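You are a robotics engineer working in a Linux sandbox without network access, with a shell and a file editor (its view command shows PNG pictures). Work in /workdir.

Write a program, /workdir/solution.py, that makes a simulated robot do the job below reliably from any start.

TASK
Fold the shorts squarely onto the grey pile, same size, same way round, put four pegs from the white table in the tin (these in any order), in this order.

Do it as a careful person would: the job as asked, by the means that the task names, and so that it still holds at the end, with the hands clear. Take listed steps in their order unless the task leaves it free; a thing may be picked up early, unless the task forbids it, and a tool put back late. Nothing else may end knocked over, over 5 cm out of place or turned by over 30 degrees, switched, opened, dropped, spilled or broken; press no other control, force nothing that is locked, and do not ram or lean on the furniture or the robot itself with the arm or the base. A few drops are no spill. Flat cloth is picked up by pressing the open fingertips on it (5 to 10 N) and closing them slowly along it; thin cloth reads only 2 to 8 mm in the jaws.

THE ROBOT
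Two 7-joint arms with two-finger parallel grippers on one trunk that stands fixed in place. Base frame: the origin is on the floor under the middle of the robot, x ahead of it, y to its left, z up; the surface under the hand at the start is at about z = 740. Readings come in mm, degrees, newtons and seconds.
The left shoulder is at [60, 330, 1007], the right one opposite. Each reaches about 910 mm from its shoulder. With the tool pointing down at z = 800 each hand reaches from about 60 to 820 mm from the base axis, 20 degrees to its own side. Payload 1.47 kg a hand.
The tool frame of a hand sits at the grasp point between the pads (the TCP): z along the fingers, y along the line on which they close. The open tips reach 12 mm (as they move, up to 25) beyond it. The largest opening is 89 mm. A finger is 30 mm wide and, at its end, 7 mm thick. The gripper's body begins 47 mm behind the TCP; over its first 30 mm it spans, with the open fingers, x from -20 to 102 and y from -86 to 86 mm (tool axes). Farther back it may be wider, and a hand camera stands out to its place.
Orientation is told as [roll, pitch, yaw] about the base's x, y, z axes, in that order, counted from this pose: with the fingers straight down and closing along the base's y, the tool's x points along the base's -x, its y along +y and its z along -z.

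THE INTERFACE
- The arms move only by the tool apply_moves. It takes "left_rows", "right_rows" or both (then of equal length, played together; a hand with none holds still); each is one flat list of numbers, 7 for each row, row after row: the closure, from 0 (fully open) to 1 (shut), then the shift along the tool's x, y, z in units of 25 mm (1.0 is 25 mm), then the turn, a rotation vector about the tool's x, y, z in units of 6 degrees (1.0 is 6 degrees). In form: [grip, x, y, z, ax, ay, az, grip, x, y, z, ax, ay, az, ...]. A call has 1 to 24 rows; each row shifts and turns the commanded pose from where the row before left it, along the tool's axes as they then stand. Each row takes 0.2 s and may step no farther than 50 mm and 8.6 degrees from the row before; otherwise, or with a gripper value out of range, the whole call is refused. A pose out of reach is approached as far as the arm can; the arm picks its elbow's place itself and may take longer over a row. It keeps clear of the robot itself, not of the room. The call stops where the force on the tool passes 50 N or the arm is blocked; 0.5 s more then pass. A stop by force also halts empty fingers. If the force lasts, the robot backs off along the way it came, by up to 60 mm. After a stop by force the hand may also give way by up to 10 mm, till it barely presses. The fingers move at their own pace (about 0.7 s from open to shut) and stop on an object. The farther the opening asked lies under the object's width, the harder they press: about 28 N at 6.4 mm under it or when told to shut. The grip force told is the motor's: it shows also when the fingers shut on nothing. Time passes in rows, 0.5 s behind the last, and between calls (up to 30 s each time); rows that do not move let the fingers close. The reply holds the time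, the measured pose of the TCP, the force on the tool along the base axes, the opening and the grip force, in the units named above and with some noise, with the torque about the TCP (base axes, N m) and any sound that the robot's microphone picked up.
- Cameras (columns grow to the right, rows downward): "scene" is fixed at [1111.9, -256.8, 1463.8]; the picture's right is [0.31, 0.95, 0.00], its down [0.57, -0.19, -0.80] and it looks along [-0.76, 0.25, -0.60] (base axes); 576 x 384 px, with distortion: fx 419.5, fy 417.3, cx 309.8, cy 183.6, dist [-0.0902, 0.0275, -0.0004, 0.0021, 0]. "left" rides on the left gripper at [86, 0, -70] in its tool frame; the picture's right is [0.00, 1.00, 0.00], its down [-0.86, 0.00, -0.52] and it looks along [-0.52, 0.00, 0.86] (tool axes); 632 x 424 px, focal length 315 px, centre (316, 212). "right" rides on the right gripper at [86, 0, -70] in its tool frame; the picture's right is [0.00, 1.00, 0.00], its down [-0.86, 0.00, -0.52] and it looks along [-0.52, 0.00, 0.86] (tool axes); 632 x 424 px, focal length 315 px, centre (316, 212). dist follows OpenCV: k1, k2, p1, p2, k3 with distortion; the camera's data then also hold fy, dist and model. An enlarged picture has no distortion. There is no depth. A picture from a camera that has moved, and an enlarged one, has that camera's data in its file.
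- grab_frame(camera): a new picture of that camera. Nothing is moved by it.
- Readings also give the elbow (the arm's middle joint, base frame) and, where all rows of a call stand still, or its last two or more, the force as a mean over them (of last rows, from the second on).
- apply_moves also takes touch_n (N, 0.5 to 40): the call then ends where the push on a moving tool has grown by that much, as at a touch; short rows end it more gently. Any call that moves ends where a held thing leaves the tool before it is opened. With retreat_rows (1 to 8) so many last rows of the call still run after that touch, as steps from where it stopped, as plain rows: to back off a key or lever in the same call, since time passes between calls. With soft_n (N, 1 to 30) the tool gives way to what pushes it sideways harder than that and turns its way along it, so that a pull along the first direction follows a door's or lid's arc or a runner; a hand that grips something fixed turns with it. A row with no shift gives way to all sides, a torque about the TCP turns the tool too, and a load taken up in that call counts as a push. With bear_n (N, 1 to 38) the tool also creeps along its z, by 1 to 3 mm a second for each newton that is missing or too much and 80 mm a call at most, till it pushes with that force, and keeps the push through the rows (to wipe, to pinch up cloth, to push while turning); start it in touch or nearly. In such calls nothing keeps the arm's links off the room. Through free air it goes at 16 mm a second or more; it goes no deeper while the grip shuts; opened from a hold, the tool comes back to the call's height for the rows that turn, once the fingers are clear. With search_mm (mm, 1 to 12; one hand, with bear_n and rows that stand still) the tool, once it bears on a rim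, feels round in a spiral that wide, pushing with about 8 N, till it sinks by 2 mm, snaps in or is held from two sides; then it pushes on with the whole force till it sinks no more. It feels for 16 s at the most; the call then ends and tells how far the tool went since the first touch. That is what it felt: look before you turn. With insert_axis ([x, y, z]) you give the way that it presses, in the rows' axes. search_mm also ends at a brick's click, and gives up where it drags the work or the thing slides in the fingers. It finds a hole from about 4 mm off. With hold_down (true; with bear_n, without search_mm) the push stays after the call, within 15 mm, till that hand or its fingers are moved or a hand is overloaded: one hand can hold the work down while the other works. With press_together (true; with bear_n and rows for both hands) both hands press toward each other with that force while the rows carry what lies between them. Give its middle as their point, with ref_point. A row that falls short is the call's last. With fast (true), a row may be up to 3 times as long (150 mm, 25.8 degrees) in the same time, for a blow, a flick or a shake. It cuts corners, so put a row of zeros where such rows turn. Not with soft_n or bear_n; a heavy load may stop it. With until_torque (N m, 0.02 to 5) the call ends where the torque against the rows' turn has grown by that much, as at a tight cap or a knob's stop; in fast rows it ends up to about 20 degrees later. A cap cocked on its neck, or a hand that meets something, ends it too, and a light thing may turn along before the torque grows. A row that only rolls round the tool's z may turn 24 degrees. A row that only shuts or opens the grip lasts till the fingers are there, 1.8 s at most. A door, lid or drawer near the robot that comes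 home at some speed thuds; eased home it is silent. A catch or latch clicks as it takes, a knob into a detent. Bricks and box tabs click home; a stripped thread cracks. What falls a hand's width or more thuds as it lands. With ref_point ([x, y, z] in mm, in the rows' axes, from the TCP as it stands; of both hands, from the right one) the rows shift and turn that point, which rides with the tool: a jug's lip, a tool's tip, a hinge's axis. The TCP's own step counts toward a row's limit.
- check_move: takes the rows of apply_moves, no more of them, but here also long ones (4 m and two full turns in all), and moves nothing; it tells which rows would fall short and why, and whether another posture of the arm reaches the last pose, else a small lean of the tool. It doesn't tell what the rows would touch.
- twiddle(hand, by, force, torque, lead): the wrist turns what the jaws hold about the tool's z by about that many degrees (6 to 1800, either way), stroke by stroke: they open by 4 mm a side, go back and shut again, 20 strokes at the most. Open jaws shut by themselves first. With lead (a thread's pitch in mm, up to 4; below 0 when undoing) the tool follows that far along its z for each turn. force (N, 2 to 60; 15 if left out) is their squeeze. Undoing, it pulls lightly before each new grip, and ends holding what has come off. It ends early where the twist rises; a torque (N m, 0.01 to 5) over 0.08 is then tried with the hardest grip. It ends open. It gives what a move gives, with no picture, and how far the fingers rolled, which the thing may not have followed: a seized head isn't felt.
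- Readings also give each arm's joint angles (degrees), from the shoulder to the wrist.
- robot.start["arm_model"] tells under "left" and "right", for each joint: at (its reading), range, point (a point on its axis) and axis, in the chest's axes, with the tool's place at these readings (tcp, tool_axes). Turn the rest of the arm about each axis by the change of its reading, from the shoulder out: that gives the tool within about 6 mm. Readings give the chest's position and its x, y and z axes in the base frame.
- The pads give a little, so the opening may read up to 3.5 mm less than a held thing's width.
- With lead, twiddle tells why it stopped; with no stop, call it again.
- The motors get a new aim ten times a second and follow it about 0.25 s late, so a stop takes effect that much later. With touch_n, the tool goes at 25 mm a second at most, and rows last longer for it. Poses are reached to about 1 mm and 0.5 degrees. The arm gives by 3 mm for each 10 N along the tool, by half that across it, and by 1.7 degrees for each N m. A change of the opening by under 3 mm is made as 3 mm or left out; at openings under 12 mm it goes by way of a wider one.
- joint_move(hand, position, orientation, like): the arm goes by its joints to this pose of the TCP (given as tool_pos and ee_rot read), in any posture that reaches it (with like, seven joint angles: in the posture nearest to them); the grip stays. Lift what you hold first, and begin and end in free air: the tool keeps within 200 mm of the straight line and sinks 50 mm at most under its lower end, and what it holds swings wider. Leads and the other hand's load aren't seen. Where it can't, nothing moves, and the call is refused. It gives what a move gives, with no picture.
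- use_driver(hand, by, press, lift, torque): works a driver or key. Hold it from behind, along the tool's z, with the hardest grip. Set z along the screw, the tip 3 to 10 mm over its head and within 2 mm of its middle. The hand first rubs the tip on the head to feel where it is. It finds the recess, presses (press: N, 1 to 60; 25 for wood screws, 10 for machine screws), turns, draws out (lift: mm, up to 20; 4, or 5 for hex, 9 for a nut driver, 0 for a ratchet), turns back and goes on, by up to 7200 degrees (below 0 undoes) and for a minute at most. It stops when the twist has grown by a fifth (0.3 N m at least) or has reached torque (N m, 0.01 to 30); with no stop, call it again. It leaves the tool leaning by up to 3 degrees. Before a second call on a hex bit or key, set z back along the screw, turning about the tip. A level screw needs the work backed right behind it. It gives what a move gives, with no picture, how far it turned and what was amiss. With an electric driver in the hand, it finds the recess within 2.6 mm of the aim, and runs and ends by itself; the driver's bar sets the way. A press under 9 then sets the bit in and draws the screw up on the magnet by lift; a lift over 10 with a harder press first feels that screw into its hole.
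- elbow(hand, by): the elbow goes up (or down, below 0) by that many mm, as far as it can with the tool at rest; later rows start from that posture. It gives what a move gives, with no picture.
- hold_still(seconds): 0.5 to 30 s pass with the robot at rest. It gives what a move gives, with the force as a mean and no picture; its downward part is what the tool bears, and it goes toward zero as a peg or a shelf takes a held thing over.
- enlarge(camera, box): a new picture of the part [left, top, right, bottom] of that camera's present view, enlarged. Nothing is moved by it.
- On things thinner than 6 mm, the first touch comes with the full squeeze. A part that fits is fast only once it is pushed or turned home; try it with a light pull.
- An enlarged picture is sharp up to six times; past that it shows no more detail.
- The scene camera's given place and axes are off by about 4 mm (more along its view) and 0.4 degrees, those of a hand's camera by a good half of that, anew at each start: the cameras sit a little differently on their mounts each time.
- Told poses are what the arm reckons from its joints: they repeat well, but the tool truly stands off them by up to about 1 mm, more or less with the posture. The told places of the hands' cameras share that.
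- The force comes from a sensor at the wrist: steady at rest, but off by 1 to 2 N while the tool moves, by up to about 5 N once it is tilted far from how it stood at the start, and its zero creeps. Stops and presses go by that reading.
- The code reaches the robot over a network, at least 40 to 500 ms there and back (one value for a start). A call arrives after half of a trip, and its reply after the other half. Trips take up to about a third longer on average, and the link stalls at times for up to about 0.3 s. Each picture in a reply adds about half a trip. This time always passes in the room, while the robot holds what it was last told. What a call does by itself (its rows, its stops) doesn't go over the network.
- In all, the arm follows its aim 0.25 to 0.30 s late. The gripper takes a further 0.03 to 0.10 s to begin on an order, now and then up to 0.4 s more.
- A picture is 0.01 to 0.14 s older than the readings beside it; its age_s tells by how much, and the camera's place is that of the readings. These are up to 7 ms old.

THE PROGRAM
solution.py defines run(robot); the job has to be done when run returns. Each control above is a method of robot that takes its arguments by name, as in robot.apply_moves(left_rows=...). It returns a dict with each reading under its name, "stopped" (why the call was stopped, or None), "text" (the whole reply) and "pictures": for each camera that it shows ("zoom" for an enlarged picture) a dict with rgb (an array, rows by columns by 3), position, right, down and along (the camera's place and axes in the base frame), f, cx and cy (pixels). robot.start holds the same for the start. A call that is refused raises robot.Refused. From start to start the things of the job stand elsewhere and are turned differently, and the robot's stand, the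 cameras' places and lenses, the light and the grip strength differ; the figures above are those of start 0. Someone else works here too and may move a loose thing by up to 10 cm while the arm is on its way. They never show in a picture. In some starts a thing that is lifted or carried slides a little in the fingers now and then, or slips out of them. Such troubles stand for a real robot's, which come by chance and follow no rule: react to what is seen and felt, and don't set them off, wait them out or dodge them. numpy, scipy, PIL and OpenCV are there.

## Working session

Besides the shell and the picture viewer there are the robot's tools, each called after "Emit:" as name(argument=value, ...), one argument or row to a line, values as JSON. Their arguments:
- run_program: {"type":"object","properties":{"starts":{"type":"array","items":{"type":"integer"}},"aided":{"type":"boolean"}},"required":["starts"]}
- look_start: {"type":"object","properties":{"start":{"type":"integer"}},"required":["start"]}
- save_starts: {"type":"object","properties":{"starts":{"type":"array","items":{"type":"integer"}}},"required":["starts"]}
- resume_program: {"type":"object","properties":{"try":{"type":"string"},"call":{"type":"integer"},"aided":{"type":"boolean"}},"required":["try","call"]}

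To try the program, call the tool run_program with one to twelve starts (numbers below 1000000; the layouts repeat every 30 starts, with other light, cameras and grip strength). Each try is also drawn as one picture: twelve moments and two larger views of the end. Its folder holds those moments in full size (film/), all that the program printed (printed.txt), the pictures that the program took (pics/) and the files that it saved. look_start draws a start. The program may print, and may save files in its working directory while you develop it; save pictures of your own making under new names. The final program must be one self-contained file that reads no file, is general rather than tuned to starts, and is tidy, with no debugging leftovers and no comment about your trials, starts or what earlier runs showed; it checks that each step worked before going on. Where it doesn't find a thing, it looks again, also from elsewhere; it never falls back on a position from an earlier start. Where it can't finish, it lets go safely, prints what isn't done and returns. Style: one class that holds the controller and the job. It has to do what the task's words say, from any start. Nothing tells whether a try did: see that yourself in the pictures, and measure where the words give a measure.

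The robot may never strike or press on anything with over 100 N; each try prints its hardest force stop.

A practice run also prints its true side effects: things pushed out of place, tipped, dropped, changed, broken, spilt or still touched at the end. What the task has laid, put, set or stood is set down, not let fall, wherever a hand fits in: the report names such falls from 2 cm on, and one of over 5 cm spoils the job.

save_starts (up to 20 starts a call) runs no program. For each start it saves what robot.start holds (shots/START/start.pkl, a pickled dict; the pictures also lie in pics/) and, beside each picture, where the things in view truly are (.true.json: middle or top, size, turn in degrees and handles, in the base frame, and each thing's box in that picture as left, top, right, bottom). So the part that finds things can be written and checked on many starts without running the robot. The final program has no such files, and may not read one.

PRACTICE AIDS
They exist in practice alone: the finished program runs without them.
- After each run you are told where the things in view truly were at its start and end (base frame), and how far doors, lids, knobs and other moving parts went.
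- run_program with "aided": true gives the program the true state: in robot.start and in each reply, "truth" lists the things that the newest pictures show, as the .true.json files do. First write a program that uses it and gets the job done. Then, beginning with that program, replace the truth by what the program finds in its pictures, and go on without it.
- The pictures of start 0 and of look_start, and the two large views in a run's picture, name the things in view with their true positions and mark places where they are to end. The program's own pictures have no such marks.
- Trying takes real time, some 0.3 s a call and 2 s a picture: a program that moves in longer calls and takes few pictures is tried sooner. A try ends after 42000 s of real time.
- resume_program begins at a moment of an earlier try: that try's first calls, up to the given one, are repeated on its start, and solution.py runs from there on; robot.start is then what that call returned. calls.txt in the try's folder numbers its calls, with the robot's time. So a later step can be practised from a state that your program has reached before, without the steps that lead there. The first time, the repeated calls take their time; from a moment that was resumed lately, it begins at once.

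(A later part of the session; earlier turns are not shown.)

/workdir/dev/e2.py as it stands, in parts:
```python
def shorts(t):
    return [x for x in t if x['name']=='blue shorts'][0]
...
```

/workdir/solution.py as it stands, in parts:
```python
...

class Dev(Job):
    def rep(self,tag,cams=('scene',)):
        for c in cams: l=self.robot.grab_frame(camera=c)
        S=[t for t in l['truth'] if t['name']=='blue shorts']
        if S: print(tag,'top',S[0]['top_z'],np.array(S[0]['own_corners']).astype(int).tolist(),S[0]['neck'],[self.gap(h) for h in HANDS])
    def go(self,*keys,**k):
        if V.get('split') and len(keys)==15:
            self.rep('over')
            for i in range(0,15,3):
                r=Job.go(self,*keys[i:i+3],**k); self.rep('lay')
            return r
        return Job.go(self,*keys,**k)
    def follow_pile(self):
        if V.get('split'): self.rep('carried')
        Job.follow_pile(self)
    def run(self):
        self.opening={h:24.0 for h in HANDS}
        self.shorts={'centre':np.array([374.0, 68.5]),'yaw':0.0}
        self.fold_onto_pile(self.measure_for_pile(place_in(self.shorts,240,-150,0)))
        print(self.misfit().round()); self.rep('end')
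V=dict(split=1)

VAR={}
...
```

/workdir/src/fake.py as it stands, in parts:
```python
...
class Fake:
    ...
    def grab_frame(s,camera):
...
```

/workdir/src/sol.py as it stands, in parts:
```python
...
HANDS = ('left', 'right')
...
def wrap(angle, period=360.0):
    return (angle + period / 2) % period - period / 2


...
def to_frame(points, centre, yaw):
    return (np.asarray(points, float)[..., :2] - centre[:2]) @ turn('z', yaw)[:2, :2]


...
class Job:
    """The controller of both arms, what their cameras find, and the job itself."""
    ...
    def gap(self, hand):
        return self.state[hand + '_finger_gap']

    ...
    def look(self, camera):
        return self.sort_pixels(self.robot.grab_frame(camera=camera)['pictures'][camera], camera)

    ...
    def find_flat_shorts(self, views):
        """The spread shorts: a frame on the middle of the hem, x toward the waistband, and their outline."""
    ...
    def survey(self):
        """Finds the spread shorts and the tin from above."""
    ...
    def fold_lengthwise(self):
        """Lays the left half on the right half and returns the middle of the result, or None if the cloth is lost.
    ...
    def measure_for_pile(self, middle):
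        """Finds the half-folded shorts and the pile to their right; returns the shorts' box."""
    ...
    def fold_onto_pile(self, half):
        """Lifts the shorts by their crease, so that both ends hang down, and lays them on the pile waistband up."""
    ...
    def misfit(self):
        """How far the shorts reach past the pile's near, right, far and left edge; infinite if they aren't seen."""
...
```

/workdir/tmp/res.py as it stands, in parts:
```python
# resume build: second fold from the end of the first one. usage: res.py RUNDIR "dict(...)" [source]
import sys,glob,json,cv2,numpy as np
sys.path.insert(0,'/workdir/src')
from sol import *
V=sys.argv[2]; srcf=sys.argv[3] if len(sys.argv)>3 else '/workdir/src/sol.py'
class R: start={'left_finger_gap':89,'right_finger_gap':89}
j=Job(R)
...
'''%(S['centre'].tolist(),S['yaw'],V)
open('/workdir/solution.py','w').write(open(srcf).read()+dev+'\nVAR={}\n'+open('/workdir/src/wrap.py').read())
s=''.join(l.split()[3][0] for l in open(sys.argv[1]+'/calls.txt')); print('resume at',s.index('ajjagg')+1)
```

```bash
cd /workdir && ls runs/036_start748481/pics | grep png | tr '\n' ' ' && python -c "
import cv2,numpy as np,glob
fs=sorted(glob.glob('runs/036_start748481/pics/*scene.png'))[-8:]
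r=[cv2.resize(cv2.imread(f)[84:384,0:300],(450,450)) for f in fs]
cv2.imwrite('tmp/a.png',np.vstack([np.hstack(r[:4]),np.hstack(r[4:8])]))
"; grep -v '  T ' runs/036_start748481/log.txt | cut -c1-230 | head -30
```

```text
026_left.png 027_right.png 037_scene.png 038_right.png 040_scene.png 042_scene.png 044_scene.png 046_scene.png 048_scene.png 050_scene.png 061_right.png 062_scene.png start None {}
[1] measure_for_pile JM t=40.8  | r [644,-367,1073] f=[0,0,0] gap=23.6 q=[13,25,-12,66,-17,91,93]
[2] measure_for_pile JM t=43.2  | l [614,-46,1072] f=[0,0,0] gap=24.0 q=[17,36,20,52,6,82,-58]
[3] measure_for_pile t=44.6  | l [614,-46,1073] f=[0,0,0] gap=88.8 q=[17,36,20,52,6,82,-58] | r [644,-367,1073] f=[0,0,0] gap=88.8 q=[13,25,-12,66,-17,91,93]
[4] measure_for_pile pic left
[5] measure_for_pile pic right
   = find_pile {'centre': [674.0, -400.5], 'yaw': 0.1, 'size': [272.0, 310.0]}
   = measure_for_pile {'centre': [618.5, -89.6], 'yaw': 0.2, 'size': [484.2, 307.1]}
[6] fold_onto_pile>take_crease>pinch t=47.9  | l [592,35,781] f=[0,0,0] gap=79.2 q=[19,38,12,92,-9,51,-55] | r [592,-177,781] f=[0,0,0] gap=78.0 q=[18,28,-2,108,1,45,105]
[7] fold_onto_pile>take_crease>pinch t=48.9  | l [593,35,750] f=[0,0,0] gap=79.2 q=[20,41,11,93,-10,48,-54] | r [594,-177,750] f=[0,0,0] gap=78.0 q=[18,31,-2,108,1,41,105]
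[8] fold_onto_pile>take_crease>pinch t=50.8  | l [593,34,738] f=[-1,-1,4] gap=78.0 q=[20,42,11,93,-11,46,-54] | r [594,-177,736] f=[-1,0,3] gap=78.0 q=[18,33,-2,108,1,39,105]
[9] fold_onto_pile>take_crease>pinch t=54.7  | l [597,34,746] f=[1,-1,10] gap=11.2 q=[20,41,11,92,-11,47,-54] | r [595,-176,745] f=[-1,1,9] gap=10.8 q=[18,32,-2,108,2,40,104]
   = take_crease 125.3
[10] fold_onto_pile t=57.9  | l [596,75,1044] f=[0,-1,-1] gap=10.0 q=[16,27,14,65,-6,90,-61] | r [594,-136,1045] f=[0,1,-1] gap=9.6 q=[22,19,-2,75,1,86,109]
[11] fold_onto_pile t=61.2  | l [691,-245,1030] f=[1,-5,-2] gap=9.2 q=[35,52,14,48,-8,35,-36] | r [720,-446,1065] f=[-1,5,-1] gap=9.6 q=[-2,33,-11,56,-2,79,71]
[12] fold_onto_pile>follow_pile>rep pic scene
[13] fold_onto_pile>follow_pile>follow_pile pic right
   = find_pile {'centre': [680.0, -406.5], 'yaw': 0.4, 'size': [272.0, 310.0]}
[14] fold_onto_pile t=64.2  | l [745,-175,1003] f=[1,-2,0] gap=8.8 q=[27,54,16,47,0,36,-28] | r [832,-342,1101] f=[0,1,-2] gap=9.2 q=[13,38,-13,54,-21,56,68]
[15] fold_onto_pile>rep pic scene
[16] fold_onto_pile t=65.5  | l [729,-199,948] f=[1,-3,1] gap=8.8 q=[30,57,15,50,-2,32,-29] | r [808,-374,1037] f=[-1,3,-2] gap=9.2 q=[10,39,-13,58,-17,60,70]
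[17] fold_onto_pile>rep pic scene
[18] fold_onto_pile t=66.9  | l [701,-230,909] f=[1,-4,1] gap=8.8 q=[33,61,15,46,-4,35,-32] | r [761,-421,978] f=[-1,4,-2] gap=8.8 q=[4,42,-12,56,-9,71,70]
[19] fold_onto_pile>rep pic scene
[20] fold_onto_pile t=68.3  | l [666,-260,868] f=[0,-5,0] gap=8.8 q=[38,63,12,49,-9,33,-34] | r [695,-468,902] f=[-1,5,-1] gap=8.8 q=[-3,37,-10,73,-1,68,71]
[21] fold_onto_pile>rep pic scene
[22] fold_onto_pile t=69.6  | l [622,-269,822] f=[0,-5,0] gap=8.8 q=[42,65,11,47,-11,40,-36] | r [632,-489,837] f=[0,6,0] gap=8.8 q=[-6,29,-11,96,3,54,70]
[23] fold_onto_pile>rep pic scene
[24] fold_onto_pile t=71.0  | l [575,-270,791] f=[1,-4,1] gap=8.8 q=[45,66,11,47,-12,48,-36] | r [572,-495,794] f=[1,4,0] gap=8.8 q=[-8,24,-11,111,6,45,68]
[25] fold_onto_pile>rep pic scene
```

View /workdir/tmp/a.png

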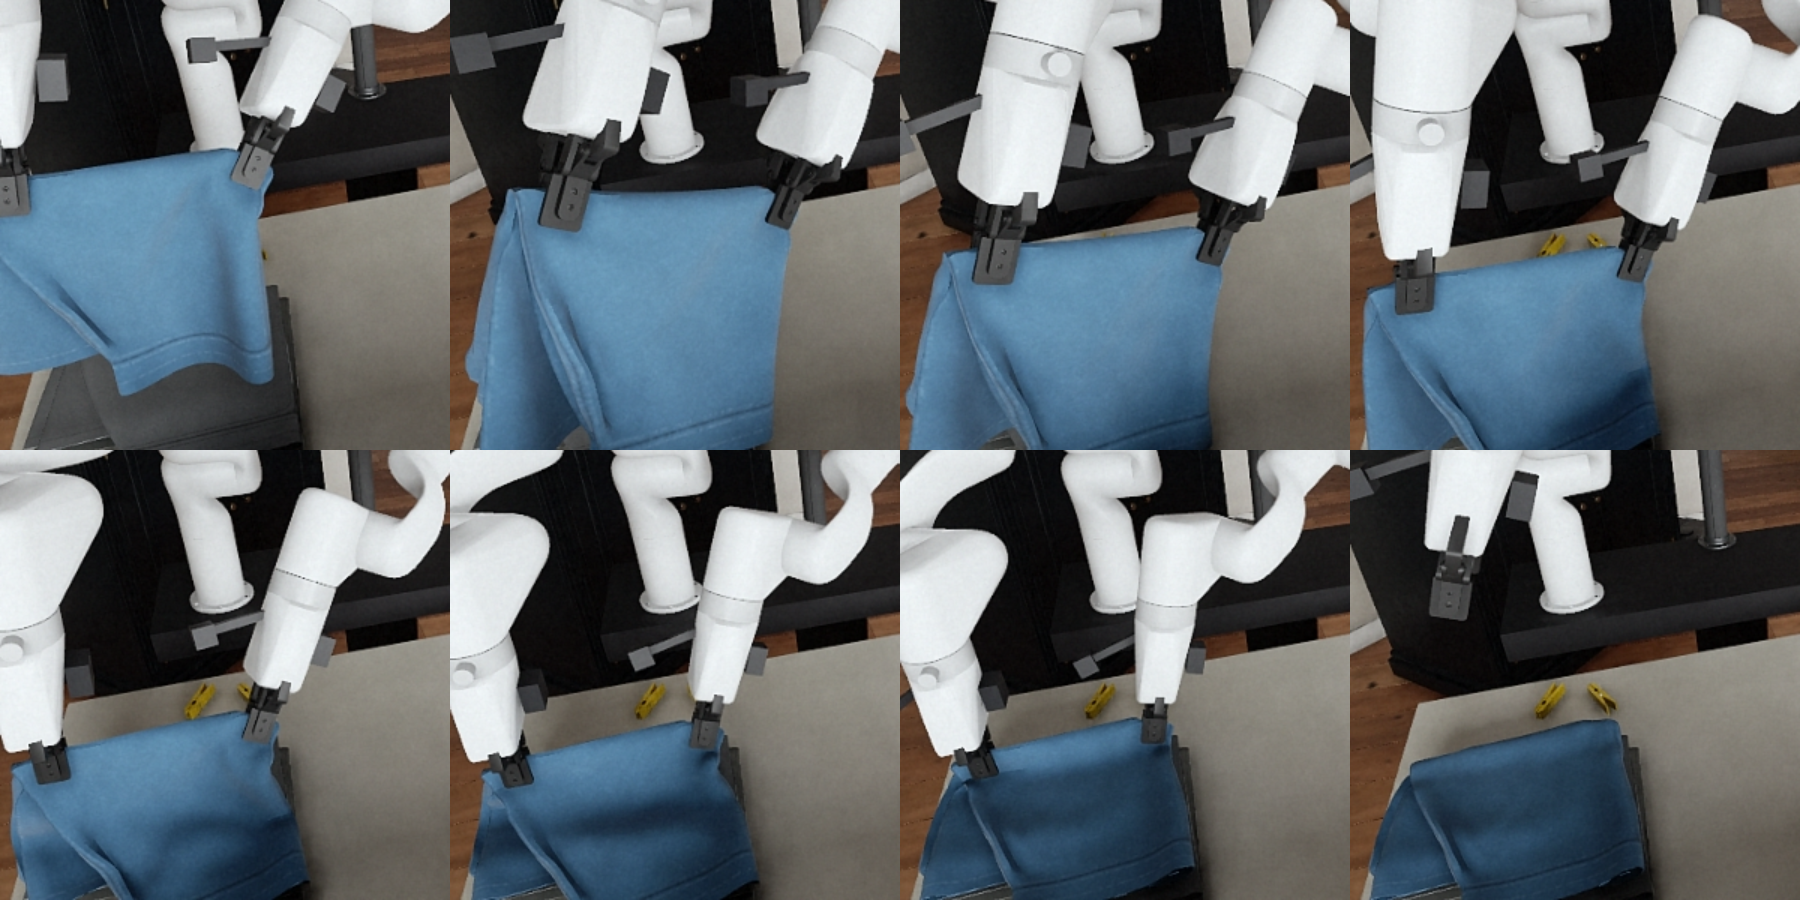

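```bash
cd /workdir && cat > tmp/f1.py <<'E'
# resume build: first fold from the end of the last survey. usage: f1.py RUNDIR "dict(...)" [source]
import sys,glob,json,cv2,numpy as np
sys.path.insert(0,'/workdir/src')
from sol import *
srcf=sys.argv[2] if len(sys.argv)>2 else '/workdir/src/sol.py'
V=sys.argv[1]
class R: start={'left_finger_gap':89,'right_finger_gap':89}
j=Job(R)
def load(f):
    p=json.load(open(f[:-3]+'json')); p['rgb']=cv2.imread(f)[...,::-1].copy(); return p
dev='''
class Dev(Job):
    def rep(self,tag,cams=('scene',)):
        S=None
        for c in cams:
            l=self.robot.grab_frame(camera=c); S=[t for t in l['truth'] if t['name']=='blue shorts'] or S
        if S: print(tag,'top',S[0]['top_z'],to_frame(S[0]['own_corners'],self.shorts['centre'],self.shorts['yaw']).round().astype(int).tolist(),to_frame(S[0]['neck'],self.shorts['centre'],self.shorts['yaw']).round().tolist(),[self.gap(h) for h in HANDS])
    def go(self,*keys,**k):
        if V.get('split') and len(keys)==27:
            self.rep('pinched'); a=0
            for b in V['split']+[27]:
                r=Job.go(self,*keys[a:b],**k); self.rep('phase %.2f'%(b/13),('left','right','scene')); a=b
            return r
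        return Job.go(self,*keys,**k)
    def run(self):
        self.opening={h:0.0 if self.gap(h)<1 else round(self.gap(h)) for h in HANDS}
        self.shorts=self.find_flat_shorts([self.look(h) for h in HANDS])
        half=self.measure_for_pile(self.fold_lengthwise()); self.rep('half'); print('size',half['size'].round())
        if V.get('full'):
            self.fold_onto_pile(half); print(self.misfit().round())
V=%s
'''.replace('%.2f','%%.2f').replace("'%(b","'%%(b")%V
open('/workdir/solution.py','w').write(open(srcf).read()+dev+'\nVAR={}\n'+open('/workdir/src/wrap.py').read())
E
python tmp/f1.py "dict(split=[8,13,16,20])"; for d in runs/027_* runs/035_*; do python -c "
s=''.join(l.split()[3][0] for l in open('$d/calls.txt')); print('$d'[5:],s[:s.index('ajjagg')].rindex('jjgg')+2,end=' | ')"; done
```

```text
027_start123750 21 | 027_start250773 2 | 027_start378802 22 | 027_start691776 21 | 027_start699188 21 | 027_start727625 20 | 027_start834467 2 | 027_start873013 20 | 027_start931032 2 | 027_start954190 21 | 035_start119067 2 | 035_start15978 22 | 035_start182047 21 | 035_start232109 21 | 035_start254306 2 | 035_start290578 2 | 035_start625414 22 | 035_start649059 21 | 035_start748481 2 | 035_start974534 21 | 
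```

Emit:
resume_program(
  try="035_start119067",
  call=2,
  aided=true,
)

```text
start 119067: the program ran to its end; ended at 61 s after 37 calls; force stops 0; side effects: none; picture: runs/037_start119067/film.png
truly, at the start (base frame, mm): blue shorts middle [463.0, 170.0, 742.0], its own corners (two of the hem, then the upper outer ends) [[225.0, 488.0, 743.0], [226.0, -148.0, 744.0], [705.0, -29.0, 745.0], [704.0, 366.0, 749.0]], the middle of its top edge [705.0, 170.0, 742.0], 100% lying open; peg middle [248.0, -421.0, 748.0], turned -104.0 degrees; peg tin top [534.0, 558.0, 744.0], turned 92.0 degrees; peg middle [229.0, -214.0, 748.0], turned 75.0 degrees; peg middle [371.0, 526.0, 748.0], turned 158.0 degrees; peg middle [236.0, 530.0, 748.0], turned 41.0 degrees; tin middle [534.0, 558.0, 762.0], turned 92.0 degrees; folded grey shorts middle [466.0, -296.0, 765.0], turned -89.0 degrees; folded grey shorts middle [472.0, -289.0, 749.0], turned -91.0 degrees
truly, at the end (base frame, mm): blue shorts middle [455.0, 14.0, 746.0], its own corners (two of the hem, then the upper outer ends) [[214.0, -134.0, 764.0], [226.0, -150.0, 742.0], [699.0, -25.0, 744.0], [681.0, -55.0, 751.0]], the middle of its top edge [691.0, 140.0, 766.0], 49% lying open; peg middle [248.0, -421.0, 748.0], turned -104.0 degrees; peg tin top [534.0, 558.0, 744.0], turned 92.0 degrees; peg middle [229.0, -214.0, 748.0], turned 75.0 degrees; peg middle [371.0, 526.0, 748.0], turned 158.0 degrees; peg middle [236.0, 530.0, 748.0], turned 41.0 degrees; folded grey shorts middle [466.0, -296.0, 764.0], turned -89.0 degrees; folded grey shorts middle [472.0, -289.0, 748.0], turned -91.0 degrees
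truly, parts that move: kitchen scale tare button slides from 0 (shut) to 2 (open) mm: -0 at the start, -0 to -0 on the way, -0 at the end
pinched top 759.0 [[16, 319], [1, -315], [478, -195], [472, 200]] [478.0, 5.0] [3.2, 3.2]
phase 0.62 top 930.0 [[15, 184], [1, -315], [478, -195], [465, 133]] [478.0, 5.0] [3.2, 2.8]
phase 1.00 top 1070.0 [[16, 31], [1, -315], [478, -193], [468, 15]] [476.0, 3.0] [3.2, 3.2]
phase 1.23 top 994.0 [[18, -35], [1, -315], [478, -193], [470, -28]] [476.0, 6.0] [3.2, 2.8]
phase 1.54 top 910.0 [[28, -140], [1, -315], [478, -193], [469, -88]] [476.0, 6.0] [3.2, 2.8]
phase 2.08 top 786.0 [[38, -294], [1, -320], [476, -192], [459, -202]] [465.0, -17.0] [3.2, 2.8]
half top 773.0 [[-11, -305], [1, -321], [473, -194], [455, -224]] [465.0, -29.0] [88.8, 88.4]
size [481. 327.]
```

Emit:
resume_program(
  try="035_start290578",
  call=2,
  aided=true,
)

```text
start 290578: the program ran to its end; ended at 46 s after 37 calls; force stops 0; side effects: none; picture: runs/038_start290578/film.png
truly, at the start (base frame, mm): blue shorts middle [513.0, 120.0, 742.0], its own corners (two of the hem, then the upper outer ends) [[275.0, 438.0, 745.0], [275.0, -198.0, 745.0], [755.0, -79.0, 746.0], [754.0, 315.0, 750.0]], the middle of its top edge [755.0, 120.0, 742.0], 100% lying open; peg middle [263.0, 516.0, 748.0], turned 56.0 degrees; peg tin top [714.0, 512.0, 744.0], turned -83.0 degrees; peg middle [350.0, -365.0, 748.0], turned -175.0 degrees; peg middle [458.0, 518.0, 748.0], turned -8.0 degrees; peg middle [316.0, -250.0, 748.0], turned -19.0 degrees; tin middle [714.0, 512.0, 762.0], turned -83.0 degrees; folded grey shorts middle [559.0, -358.0, 764.0], turned -88.0 degrees
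truly, at the end (base frame, mm): blue shorts middle [514.0, -18.0, 746.0], its own corners (two of the hem, then the upper outer ends) [[280.0, -143.0, 769.0], [277.0, -193.0, 744.0], [755.0, -75.0, 743.0], [746.0, -84.0, 757.0]], the middle of its top edge [755.0, 110.0, 759.0], 50% lying open; peg middle [263.0, 516.0, 748.0], turned 56.0 degrees; peg tin top [714.0, 512.0, 744.0], turned -83.0 degrees; peg middle [350.0, -365.0, 748.0], turned -175.0 degrees; peg middle [458.0, 518.0, 748.0], turned -8.0 degrees; peg middle [316.0, -250.0, 748.0], turned -19.0 degrees; folded grey shorts middle [559.0, -358.0, 764.0], turned -88.0 degrees; folded grey shorts middle [564.0, -351.0, 748.0], turned -91.0 degrees
truly, parts that move: kitchen scale tare button slides from 0 (shut) to 2 (open) mm: -0 at the start, -0 to -0 on the way, -0 at the end; kettle switch turns from 0 (shut) to 14 (open) degrees: -0 at the start, -0 to -0 on the way, -0 at the end
pinched top 759.0 [[18, 317], [1, -311], [479, -192], [472, 203]] [478.0, 7.0] [3.3, 8.9]
phase 0.62 top 925.0 [[17, 188], [1, -311], [479, -192], [464, 133]] [478.0, 7.0] [3.3, 8.2]
phase 1.00 top 1057.0 [[20, 32], [1, -311], [479, -192], [465, 20]] [478.0, 2.0] [3.3, 2.0]
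phase 1.23 top 979.0 [[19, -34], [1, -311], [479, -192], [467, -25]] [478.0, 7.0] [3.3, 2.0]
phase 1.54 top 898.0 [[29, -136], [1, -311], [479, -192], [471, -93]] [478.0, 7.0] [3.3, 2.0]
phase 2.08 top 781.0 [[41, -281], [1, -311], [479, -192], [469, -194]] [479.0, -6.0] [3.3, 2.0]
half top 776.0 [[4, -261], [1, -311], [479, -192], [470, -201]] [479.0, -7.0] [88.8, 88.8]
size [489. 323.]
```

Emit:
resume_program(
  try="035_start974534",
  call=21,
  aided=true,
)

```text
start 974534: the program ran to its end; ended at 89 s after 37 calls; force stops 0; side effects: none; picture: runs/039_start974534/film.png
truly, at the start (base frame, mm): blue shorts middle [463.0, 70.0, 742.0], its own corners (two of the hem, then the upper outer ends) [[225.0, 388.0, 745.0], [225.0, -248.0, 745.0], [705.0, -129.0, 746.0], [704.0, 265.0, 750.0]], the middle of its top edge [705.0, 70.0, 742.0], 100% lying open; peg middle [247.0, -280.0, 748.0], turned -13.0 degrees; peg tin top [460.0, 427.0, 744.0], turned -90.0 degrees; peg middle [211.0, 457.0, 748.0], turned 97.0 degrees; peg middle [238.0, -462.0, 748.0], turned 45.0 degrees; peg middle [293.0, 405.0, 748.0], turned -178.0 degrees; tin middle [460.0, 427.0, 763.0], turned -90.0 degrees; folded grey shorts middle [477.0, -402.0, 764.0], turned -88.0 degrees; folded grey shorts middle [482.0, -396.0, 748.0], turned -91.0 degrees
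truly, at the end (base frame, mm): blue shorts middle [460.0, -58.0, 746.0], its own corners (two of the hem, then the upper outer ends) [[268.0, -232.0, 757.0], [228.0, -244.0, 742.0], [703.0, -114.0, 745.0], [691.0, -90.0, 769.0]], the middle of its top edge [694.0, 85.0, 744.0], 52% lying open; peg middle [247.0, -280.0, 748.0], turned -13.0 degrees; peg tin top [460.0, 456.0, 744.0], turned -90.0 degrees; peg middle [211.0, 457.0, 748.0], turned 97.0 degrees; peg middle [238.0, -462.0, 748.0], turned 45.0 degrees; peg middle [293.0, 409.0, 748.0], turned 174.0 degrees; folded grey shorts middle [477.0, -402.0, 764.0], turned -88.0 degrees; folded grey shorts middle [482.0, -396.0, 748.0], turned -91.0 degrees
truly, parts that move: kettle switch turns from 0 (shut) to 14 (open) degrees: -0 at the start, -0 to -0 on the way, -0 at the end
pinched top 758.0 [[23, 314], [-4, -321], [469, -195], [461, 199]] [467.0, 4.0] [7.6, 3.9]
phase 0.62 top 929.0 [[26, 179], [-4, -321], [469, -195], [452, 122]] [467.0, 4.0] [2.5, 3.1]
phase 1.00 top 1072.0 [[27, 25], [-4, -321], [468, -190], [450, 16]] [461.0, 9.0] [2.5, 3.6]
phase 1.23 top 993.0 [[29, -45], [-4, -321], [468, -190], [451, -22]] [461.0, 9.0] [2.5, 3.1]
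phase 1.54 top 908.0 [[31, -153], [-4, -321], [468, -190], [456, -85]] [461.0, 9.0] [2.5, 3.1]
phase 2.08 top 776.0 [[34, -301], [-5, -322], [468, -190], [457, -165]] [459.0, 9.0] [2.5, 3.6]
half top 774.0 [[35, -310], [-5, -322], [469, -190], [457, -166]] [459.0, 9.0] [88.8, 88.8]
size [484. 332.]
```

Emit:
resume_program(
  try="035_start625414",
  call=22,
  aided=true,
)

```text
start 625414: the program ran to its end; ended at 96 s after 37 calls; force stops 0; side effects: none; picture: runs/040_start625414/film.png
truly, at the start (base frame, mm): blue shorts middle [563.0, 120.0, 742.0], its own corners (two of the hem, then the upper outer ends) [[325.0, 438.0, 745.0], [325.0, -198.0, 745.0], [805.0, -79.0, 746.0], [804.0, 315.0, 750.0]], the middle of its top edge [805.0, 120.0, 742.0], 100% lying open; peg middle [339.0, -300.0, 748.0], turned 167.0 degrees; peg tin top [560.0, 477.0, 744.0], turned -90.0 degrees; peg middle [299.0, -194.0, 748.0], turned 78.0 degrees; peg middle [354.0, 541.0, 748.0], turned -54.0 degrees; peg middle [435.0, 471.0, 748.0], turned 104.0 degrees; tin middle [560.0, 477.0, 763.0], turned -90.0 degrees; folded grey shorts middle [568.0, -356.0, 764.0], turned -88.0 degrees
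truly, at the end (base frame, mm): blue shorts middle [565.0, -11.0, 746.0], its own corners (two of the hem, then the upper outer ends) [[360.0, -162.0, 771.0], [329.0, -190.0, 743.0], [805.0, -67.0, 743.0], [795.0, -73.0, 757.0]], the middle of its top edge [803.0, 121.0, 757.0], 50% lying open; peg middle [339.0, -300.0, 748.0], turned 167.0 degrees; peg tin top [558.0, 505.0, 744.0], turned -90.0 degrees; peg middle [299.0, -194.0, 748.0], turned 78.0 degrees; peg middle [354.0, 541.0, 748.0], turned -54.0 degrees; peg middle [435.0, 479.0, 748.0], turned 108.0 degrees; folded grey shorts middle [568.0, -356.0, 764.0], turned -88.0 degrees; folded grey shorts middle [574.0, -349.0, 748.0], turned -90.0 degrees
pinched top 760.0 [[23, 320], [-4, -318], [471, -192], [461, 202]] [469.0, 7.0] [3.2, 8.8]
phase 0.62 top 927.0 [[25, 190], [-4, -318], [471, -192], [452, 134]] [469.0, 7.0] [3.2, 8.8]
phase 1.00 top 1067.0 [[28, 36], [-4, -318], [471, -192], [454, 19]] [468.0, 2.0] [3.2, 8.8]
phase 1.23 top 987.0 [[30, -37], [-4, -318], [471, -192], [457, -30]] [469.0, 7.0] [3.2, 8.4]
phase 1.54 top 902.0 [[35, -146], [-4, -318], [471, -192], [460, -97]] [469.0, 7.0] [3.2, 2.8]
phase 2.08 top 780.0 [[45, -292], [-4, -318], [471, -193], [458, -190]] [469.0, -6.0] [3.2, 2.8]
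half top 776.0 [[27, -290], [-4, -318], [471, -193], [461, -199]] [469.0, -5.0] [88.8, 88.8]
size [486. 311.]
```

```bash
cd /workdir && python -c "
import cv2,numpy as np,glob
R=[]
for d in ['037','038','039','040']:
    fs=sorted(glob.glob('runs/%s_*/pics/*.png'%d))[-6:]
    R.append(np.hstack([cv2.resize(cv2.imread(f),(474,318)) for f in [fs[0],fs[1],fs[2],fs[3]]]))
cv2.imwrite('tmp/a.png',np.vstack(R))
"; for d in 037 038 039 040; do grep -v '  T ' runs/${d}_*/log.txt | grep -E 'fold_lengthwise t|pinch t|grip' | tail -8 | sed -n '1p;2p;7,8p' | cut -c1-230; done
```

```text
[8] fold_lengthwise>take_edge>pinch t=22.5  | l [616,387,740] f=[-3,0,8] gap=44.0 q=[-37,39,34,106,-29,44,-8] | r [236,471,742] f=[1,-2,3] gap=32.8 q=[49,78,44,63,-55,14,3]
[9] fold_lengthwise>take_edge>pinch t=25.2  | l [611,369,743] f=[-3,0,9] gap=3.2 q=[-35,37,34,108,-29,44,-5] | r [248,476,742] f=[0,-1,6] gap=3.2 q=[49,80,46,59,-54,16,-1]
[27] fold_lengthwise t=44.6  | l [602,-16,758] f=[-17,-7,2] gap=3.2 q=[8,52,35,79,-31,59,38] | r [262,-115,762] f=[18,7,0] gap=2.8 q=[-83,-23,143,130,-6,70,157]
[31] fold_lengthwise t=50.3  | l [611,-38,819] f=[0,0,0] gap=24.4 q=[12,51,35,70,-29,68,38] | r [232,-143,821] f=[0,0,0] gap=23.6 q=[-75,-7,137,136,-12,80,162]
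[8] fold_lengthwise>take_edge>pinch t=20.1  | l [668,334,740] f=[-2,0,8] gap=43.6 q=[-27,47,33,92,-30,51,-4] | r [284,415,743] f=[-1,-2,5] gap=33.3 q=[46,66,35,75,-57,14,20]
[9] fold_lengthwise>take_edge>pinch t=22.5  | l [662,318,742] f=[-1,1,7] gap=3.3 q=[-26,45,33,94,-30,50,-1] | r [297,417,743] f=[-2,-2,7] gap=8.9 q=[44,68,36,74,-56,15,16]
[27] fold_lengthwise t=35.5  | l [659,-63,759] f=[-2,0,0] gap=3.3 q=[20,67,30,48,-30,68,34] | r [306,-168,761] f=[1,1,0] gap=2.0 q=[-94,-11,146,142,-22,59,153]
[31] fold_lengthwise t=38.1  | l [654,-94,819] f=[0,0,0] gap=24.1 q=[24,64,30,44,-28,71,34] | r [282,-191,821] f=[0,0,0] gap=24.1 q=[-89,6,143,146,-29,73,157]
[8] fold_lengthwise>take_edge>pinch t=55.6  | l [613,291,741] f=[-2,0,7] gap=43.7 q=[-27,38,34,107,-29,44,3] | r [246,383,743] f=[0,-2,6] gap=33.3 q=[40,62,40,86,-79,15,40]
[9] fold_lengthwise>take_edge>pinch t=58.2  | l [609,276,742] f=[0,2,7] gap=7.6 q=[-26,37,34,108,-29,43,5] | r [259,384,743] f=[-1,-1,7] gap=3.9 q=[39,63,41,85,-78,14,37]
[27] fold_lengthwise t=75.5  | l [608,-103,760] f=[0,0,0] gap=2.5 q=[23,64,32,54,-30,68,40] | r [266,-214,761] f=[0,0,0] gap=3.6 q=[-94,0,146,154,-29,59,159]
[31] fold_lengthwise t=79.2  | l [605,-134,819] f=[0,0,0] gap=23.5 q=[29,65,31,42,-29,76,39] | r [243,-237,821] f=[0,0,0] gap=24.4 q=[-96,20,150,157,-32,76,161]
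[8] fold_lengthwise>take_edge>pinch t=62.0  | l [713,341,742] f=[-1,0,6] gap=43.6 q=[-13,51,17,77,-17,54,-12] | r [348,429,744] f=[1,-2,4] gap=32.8 q=[38,81,56,60,-69,28,9]
[9] fold_lengthwise>take_edge>pinch t=64.6  | l [707,326,742] f=[0,1,6] gap=3.2 q=[-12,49,17,80,-17,52,-10] | r [359,431,744] f=[-1,-2,6] gap=8.8 q=[38,82,57,57,-68,29,6]
[27] fold_lengthwise t=83.7  | l [697,-51,759] f=[-1,0,0] gap=3.2 q=[24,66,16,48,-17,58,27] | r [366,-161,761] f=[0,1,1] gap=2.8 q=[-84,-24,129,134,-12,56,138]
[31] fold_lengthwise t=87.3  | l [696,-83,818] f=[0,0,-1] gap=24.0 q=[27,65,16,41,-16,63,28] | r [343,-183,821] f=[0,1,0] gap=24.0 q=[-73,-5,119,138,-26,68,146]
```

View /workdir/tmp/a.png

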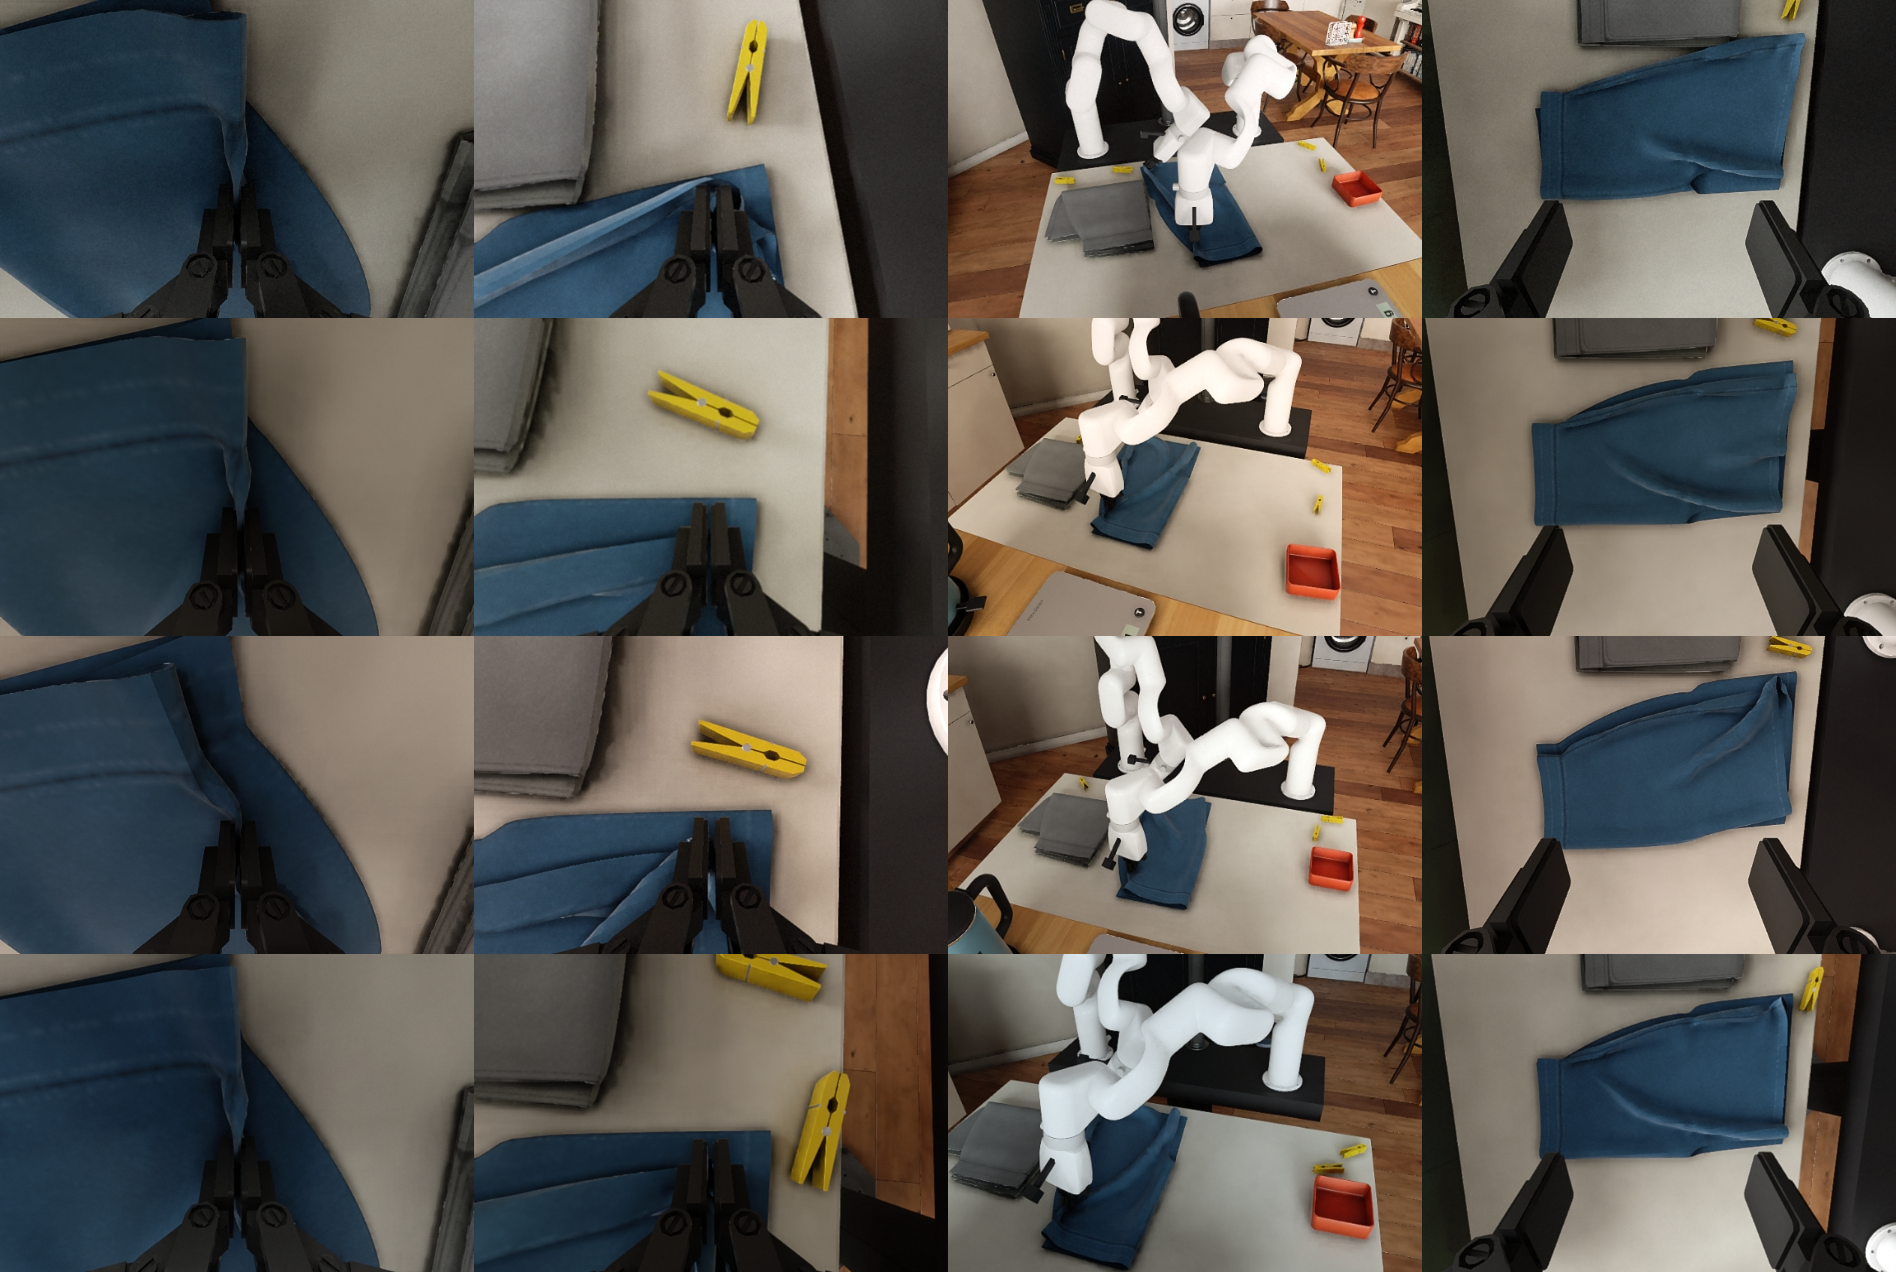

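```bash
cd /workdir && for d in 037 038 039 040; do tail -12 runs/${d}_*/calls.txt | head -3 | tr '\n' ';'; grep -E 'corner_grip|find_flat' runs/${d}_*/log.txt | cut -c1-110 | tr '\n' ' '; echo; grep -v '  T ' runs/${d}_*/log.txt | grep -E 'fold_lengthwise t' | cut -c1-200 | sed 's/q=\[[^]]*\]//g' | tail -6; done
```

```text
28 40.6 s grab_frame;29 44.6 s apply_moves;30 44.9 s grab_frame;   = find_flat_shorts {'centre': [226.5, 171.0], 'yaw': -0.2, 'hem': [[228.0, 485.0], [225.0, -143.0]], 'lengt    = corner_grip [95, 44, [234.4, 463.5, 743.0]] 
[11] fold_lengthwise t=28.3  | l [610,284,860] f=[-1,0,0] gap=3.2  | r [249,343,917] f=[0,0,-1] gap=2.8 
[15] fold_lengthwise t=32.0  | l [610,169,943] f=[-2,0,0] gap=3.2  | r [246,189,1059] f=[2,0,-2] gap=3.2 
[19] fold_lengthwise t=35.4  | l [610,128,898] f=[-3,0,0] gap=3.2  | r [243,124,981] f=[3,0,-1] gap=2.8 
[23] fold_lengthwise t=39.3  | l [608,72,842] f=[-5,-1,0] gap=3.2  | r [255,20,894] f=[5,1,-2] gap=2.8 
[27] fold_lengthwise t=44.6  | l [602,-16,758] f=[-17,-7,2] gap=3.2  | r [262,-115,762] f=[18,7,0] gap=2.8 
[31] fold_lengthwise t=50.3  | l [611,-38,819] f=[0,0,0] gap=24.4  | r [232,-143,821] f=[0,0,0] gap=23.6 
28 32.5 s grab_frame;29 35.5 s apply_moves;30 35.6 s grab_frame;   = find_flat_shorts {'centre': [276.5, 118.0], 'yaw': -0.1, 'hem': [[276.0, 431.0], [277.0, -195.0]], 'lengt    = corner_grip [85, 38, [282.4, 408.4, 743.0]] 
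[11] fold_lengthwise t=25.0  | l [661,230,861] f=[-1,0,0] gap=3.3  | r [297,287,915] f=[0,0,-1] gap=8.2 
[15] fold_lengthwise t=27.5  | l [661,118,945] f=[-1,0,0] gap=3.3  | r [295,138,1054] f=[0,0,-1] gap=2.0 
[19] fold_lengthwise t=29.6  | l [660,76,899] f=[-1,0,0] gap=3.3  | r [291,72,975] f=[0,0,-1] gap=2.0 
[23] fold_lengthwise t=32.2  | l [661,20,844] f=[-2,0,0] gap=3.3  | r [303,-30,893] f=[0,0,0] gap=2.0 
[27] fold_lengthwise t=35.5  | l [659,-63,759] f=[-2,0,0] gap=3.3  | r [306,-168,761] f=[1,1,0] gap=2.0 
[31] fold_lengthwise t=38.1  | l [654,-94,819] f=[0,0,0] gap=24.1  | r [282,-191,821] f=[0,0,0] gap=24.1 
47 72.2 s grab_frame;48 75.5 s apply_moves;49 75.7 s grab_frame;   = find_flat_shorts {'centre': [234.5, 78.0], 'yaw': -0.2, 'hem': [[239.0, 398.0], [230.0, -242.0]], 'length    = corner_grip [85, 38, [245.4, 375.4, 743.0]] 
[11] fold_lengthwise t=61.0  | l [607,188,861] f=[-1,0,0] gap=2.5  | r [260,250,919] f=[0,0,0] gap=3.1 
[15] fold_lengthwise t=64.4  | l [608,77,943] f=[0,0,0] gap=2.5  | r [256,97,1061] f=[1,0,-1] gap=3.6 
[19] fold_lengthwise t=67.6  | l [607,35,898] f=[0,0,0] gap=2.5  | r [253,31,981] f=[0,0,-1] gap=3.1 
[23] fold_lengthwise t=71.2  | l [607,-19,842] f=[0,0,0] gap=2.5  | r [263,-73,895] f=[0,0,0] gap=3.1 
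[27] fold_lengthwise t=75.5  | l [608,-103,760] f=[0,0,0] gap=2.5  | r [266,-214,761] f=[0,0,0] gap=3.6 
[31] fold_lengthwise t=79.2  | l [605,-134,819] f=[0,0,0] gap=23.5  | r [243,-237,821] f=[0,0,0] gap=24.4 
48 80.4 s grab_frame;49 83.7 s apply_moves;50 84.0 s grab_frame;   = find_flat_shorts {'centre': [334.5, 128.0], 'yaw': -0.2, 'hem': [[340.0, 446.0], [329.0, -190.0]], 'lengt    = corner_grip [85, 38, [346.4, 423.4, 743.0]] 
[11] fold_lengthwise t=68.3  | l [706,240,858] f=[0,0,0] gap=3.2  | r [360,300,918] f=[1,-1,0] gap=8.8 
[15] fold_lengthwise t=71.8  | l [706,127,942] f=[0,0,0] gap=3.2  | r [356,148,1057] f=[1,-1,-1] gap=8.8 
[19] fold_lengthwise t=75.8  | l [705,85,898] f=[0,0,0] gap=3.2  | r [353,81,979] f=[1,0,0] gap=8.4 
[23] fold_lengthwise t=79.4  | l [702,31,842] f=[0,0,0] gap=3.2  | r [363,-23,894] f=[0,0,0] gap=2.8 
[27] fold_lengthwise t=83.7  | l [697,-51,759] f=[-1,0,0] gap=3.2  | r [366,-161,761] f=[0,1,1] gap=2.8 
[31] fold_lengthwise t=87.3  | l [696,-83,818] f=[0,0,-1] gap=24.0  | r [343,-183,821] f=[0,1,0] gap=24.0 
```

```bash
cd /workdir && python -c "
import cv2,numpy as np,glob
R=[]
for d in ['037','038','039']:
    fs=sorted(glob.glob('runs/%s_*/pics/*right.png'%d))[-7:-1]
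    R.append(np.hstack([cv2.resize(cv2.imread(f),(380,255)) for f in fs[1:]]))
    fs=sorted(glob.glob('runs/%s_*/pics/*scene.png'%d))[-6:-1]
    R.append(np.hstack([cv2.resize(cv2.imread(f)[60:315,100:480],(380,255)) for f in fs]))
cv2.imwrite('tmp/a.png',np.vstack(R))
"
```

```text
(no output)
```

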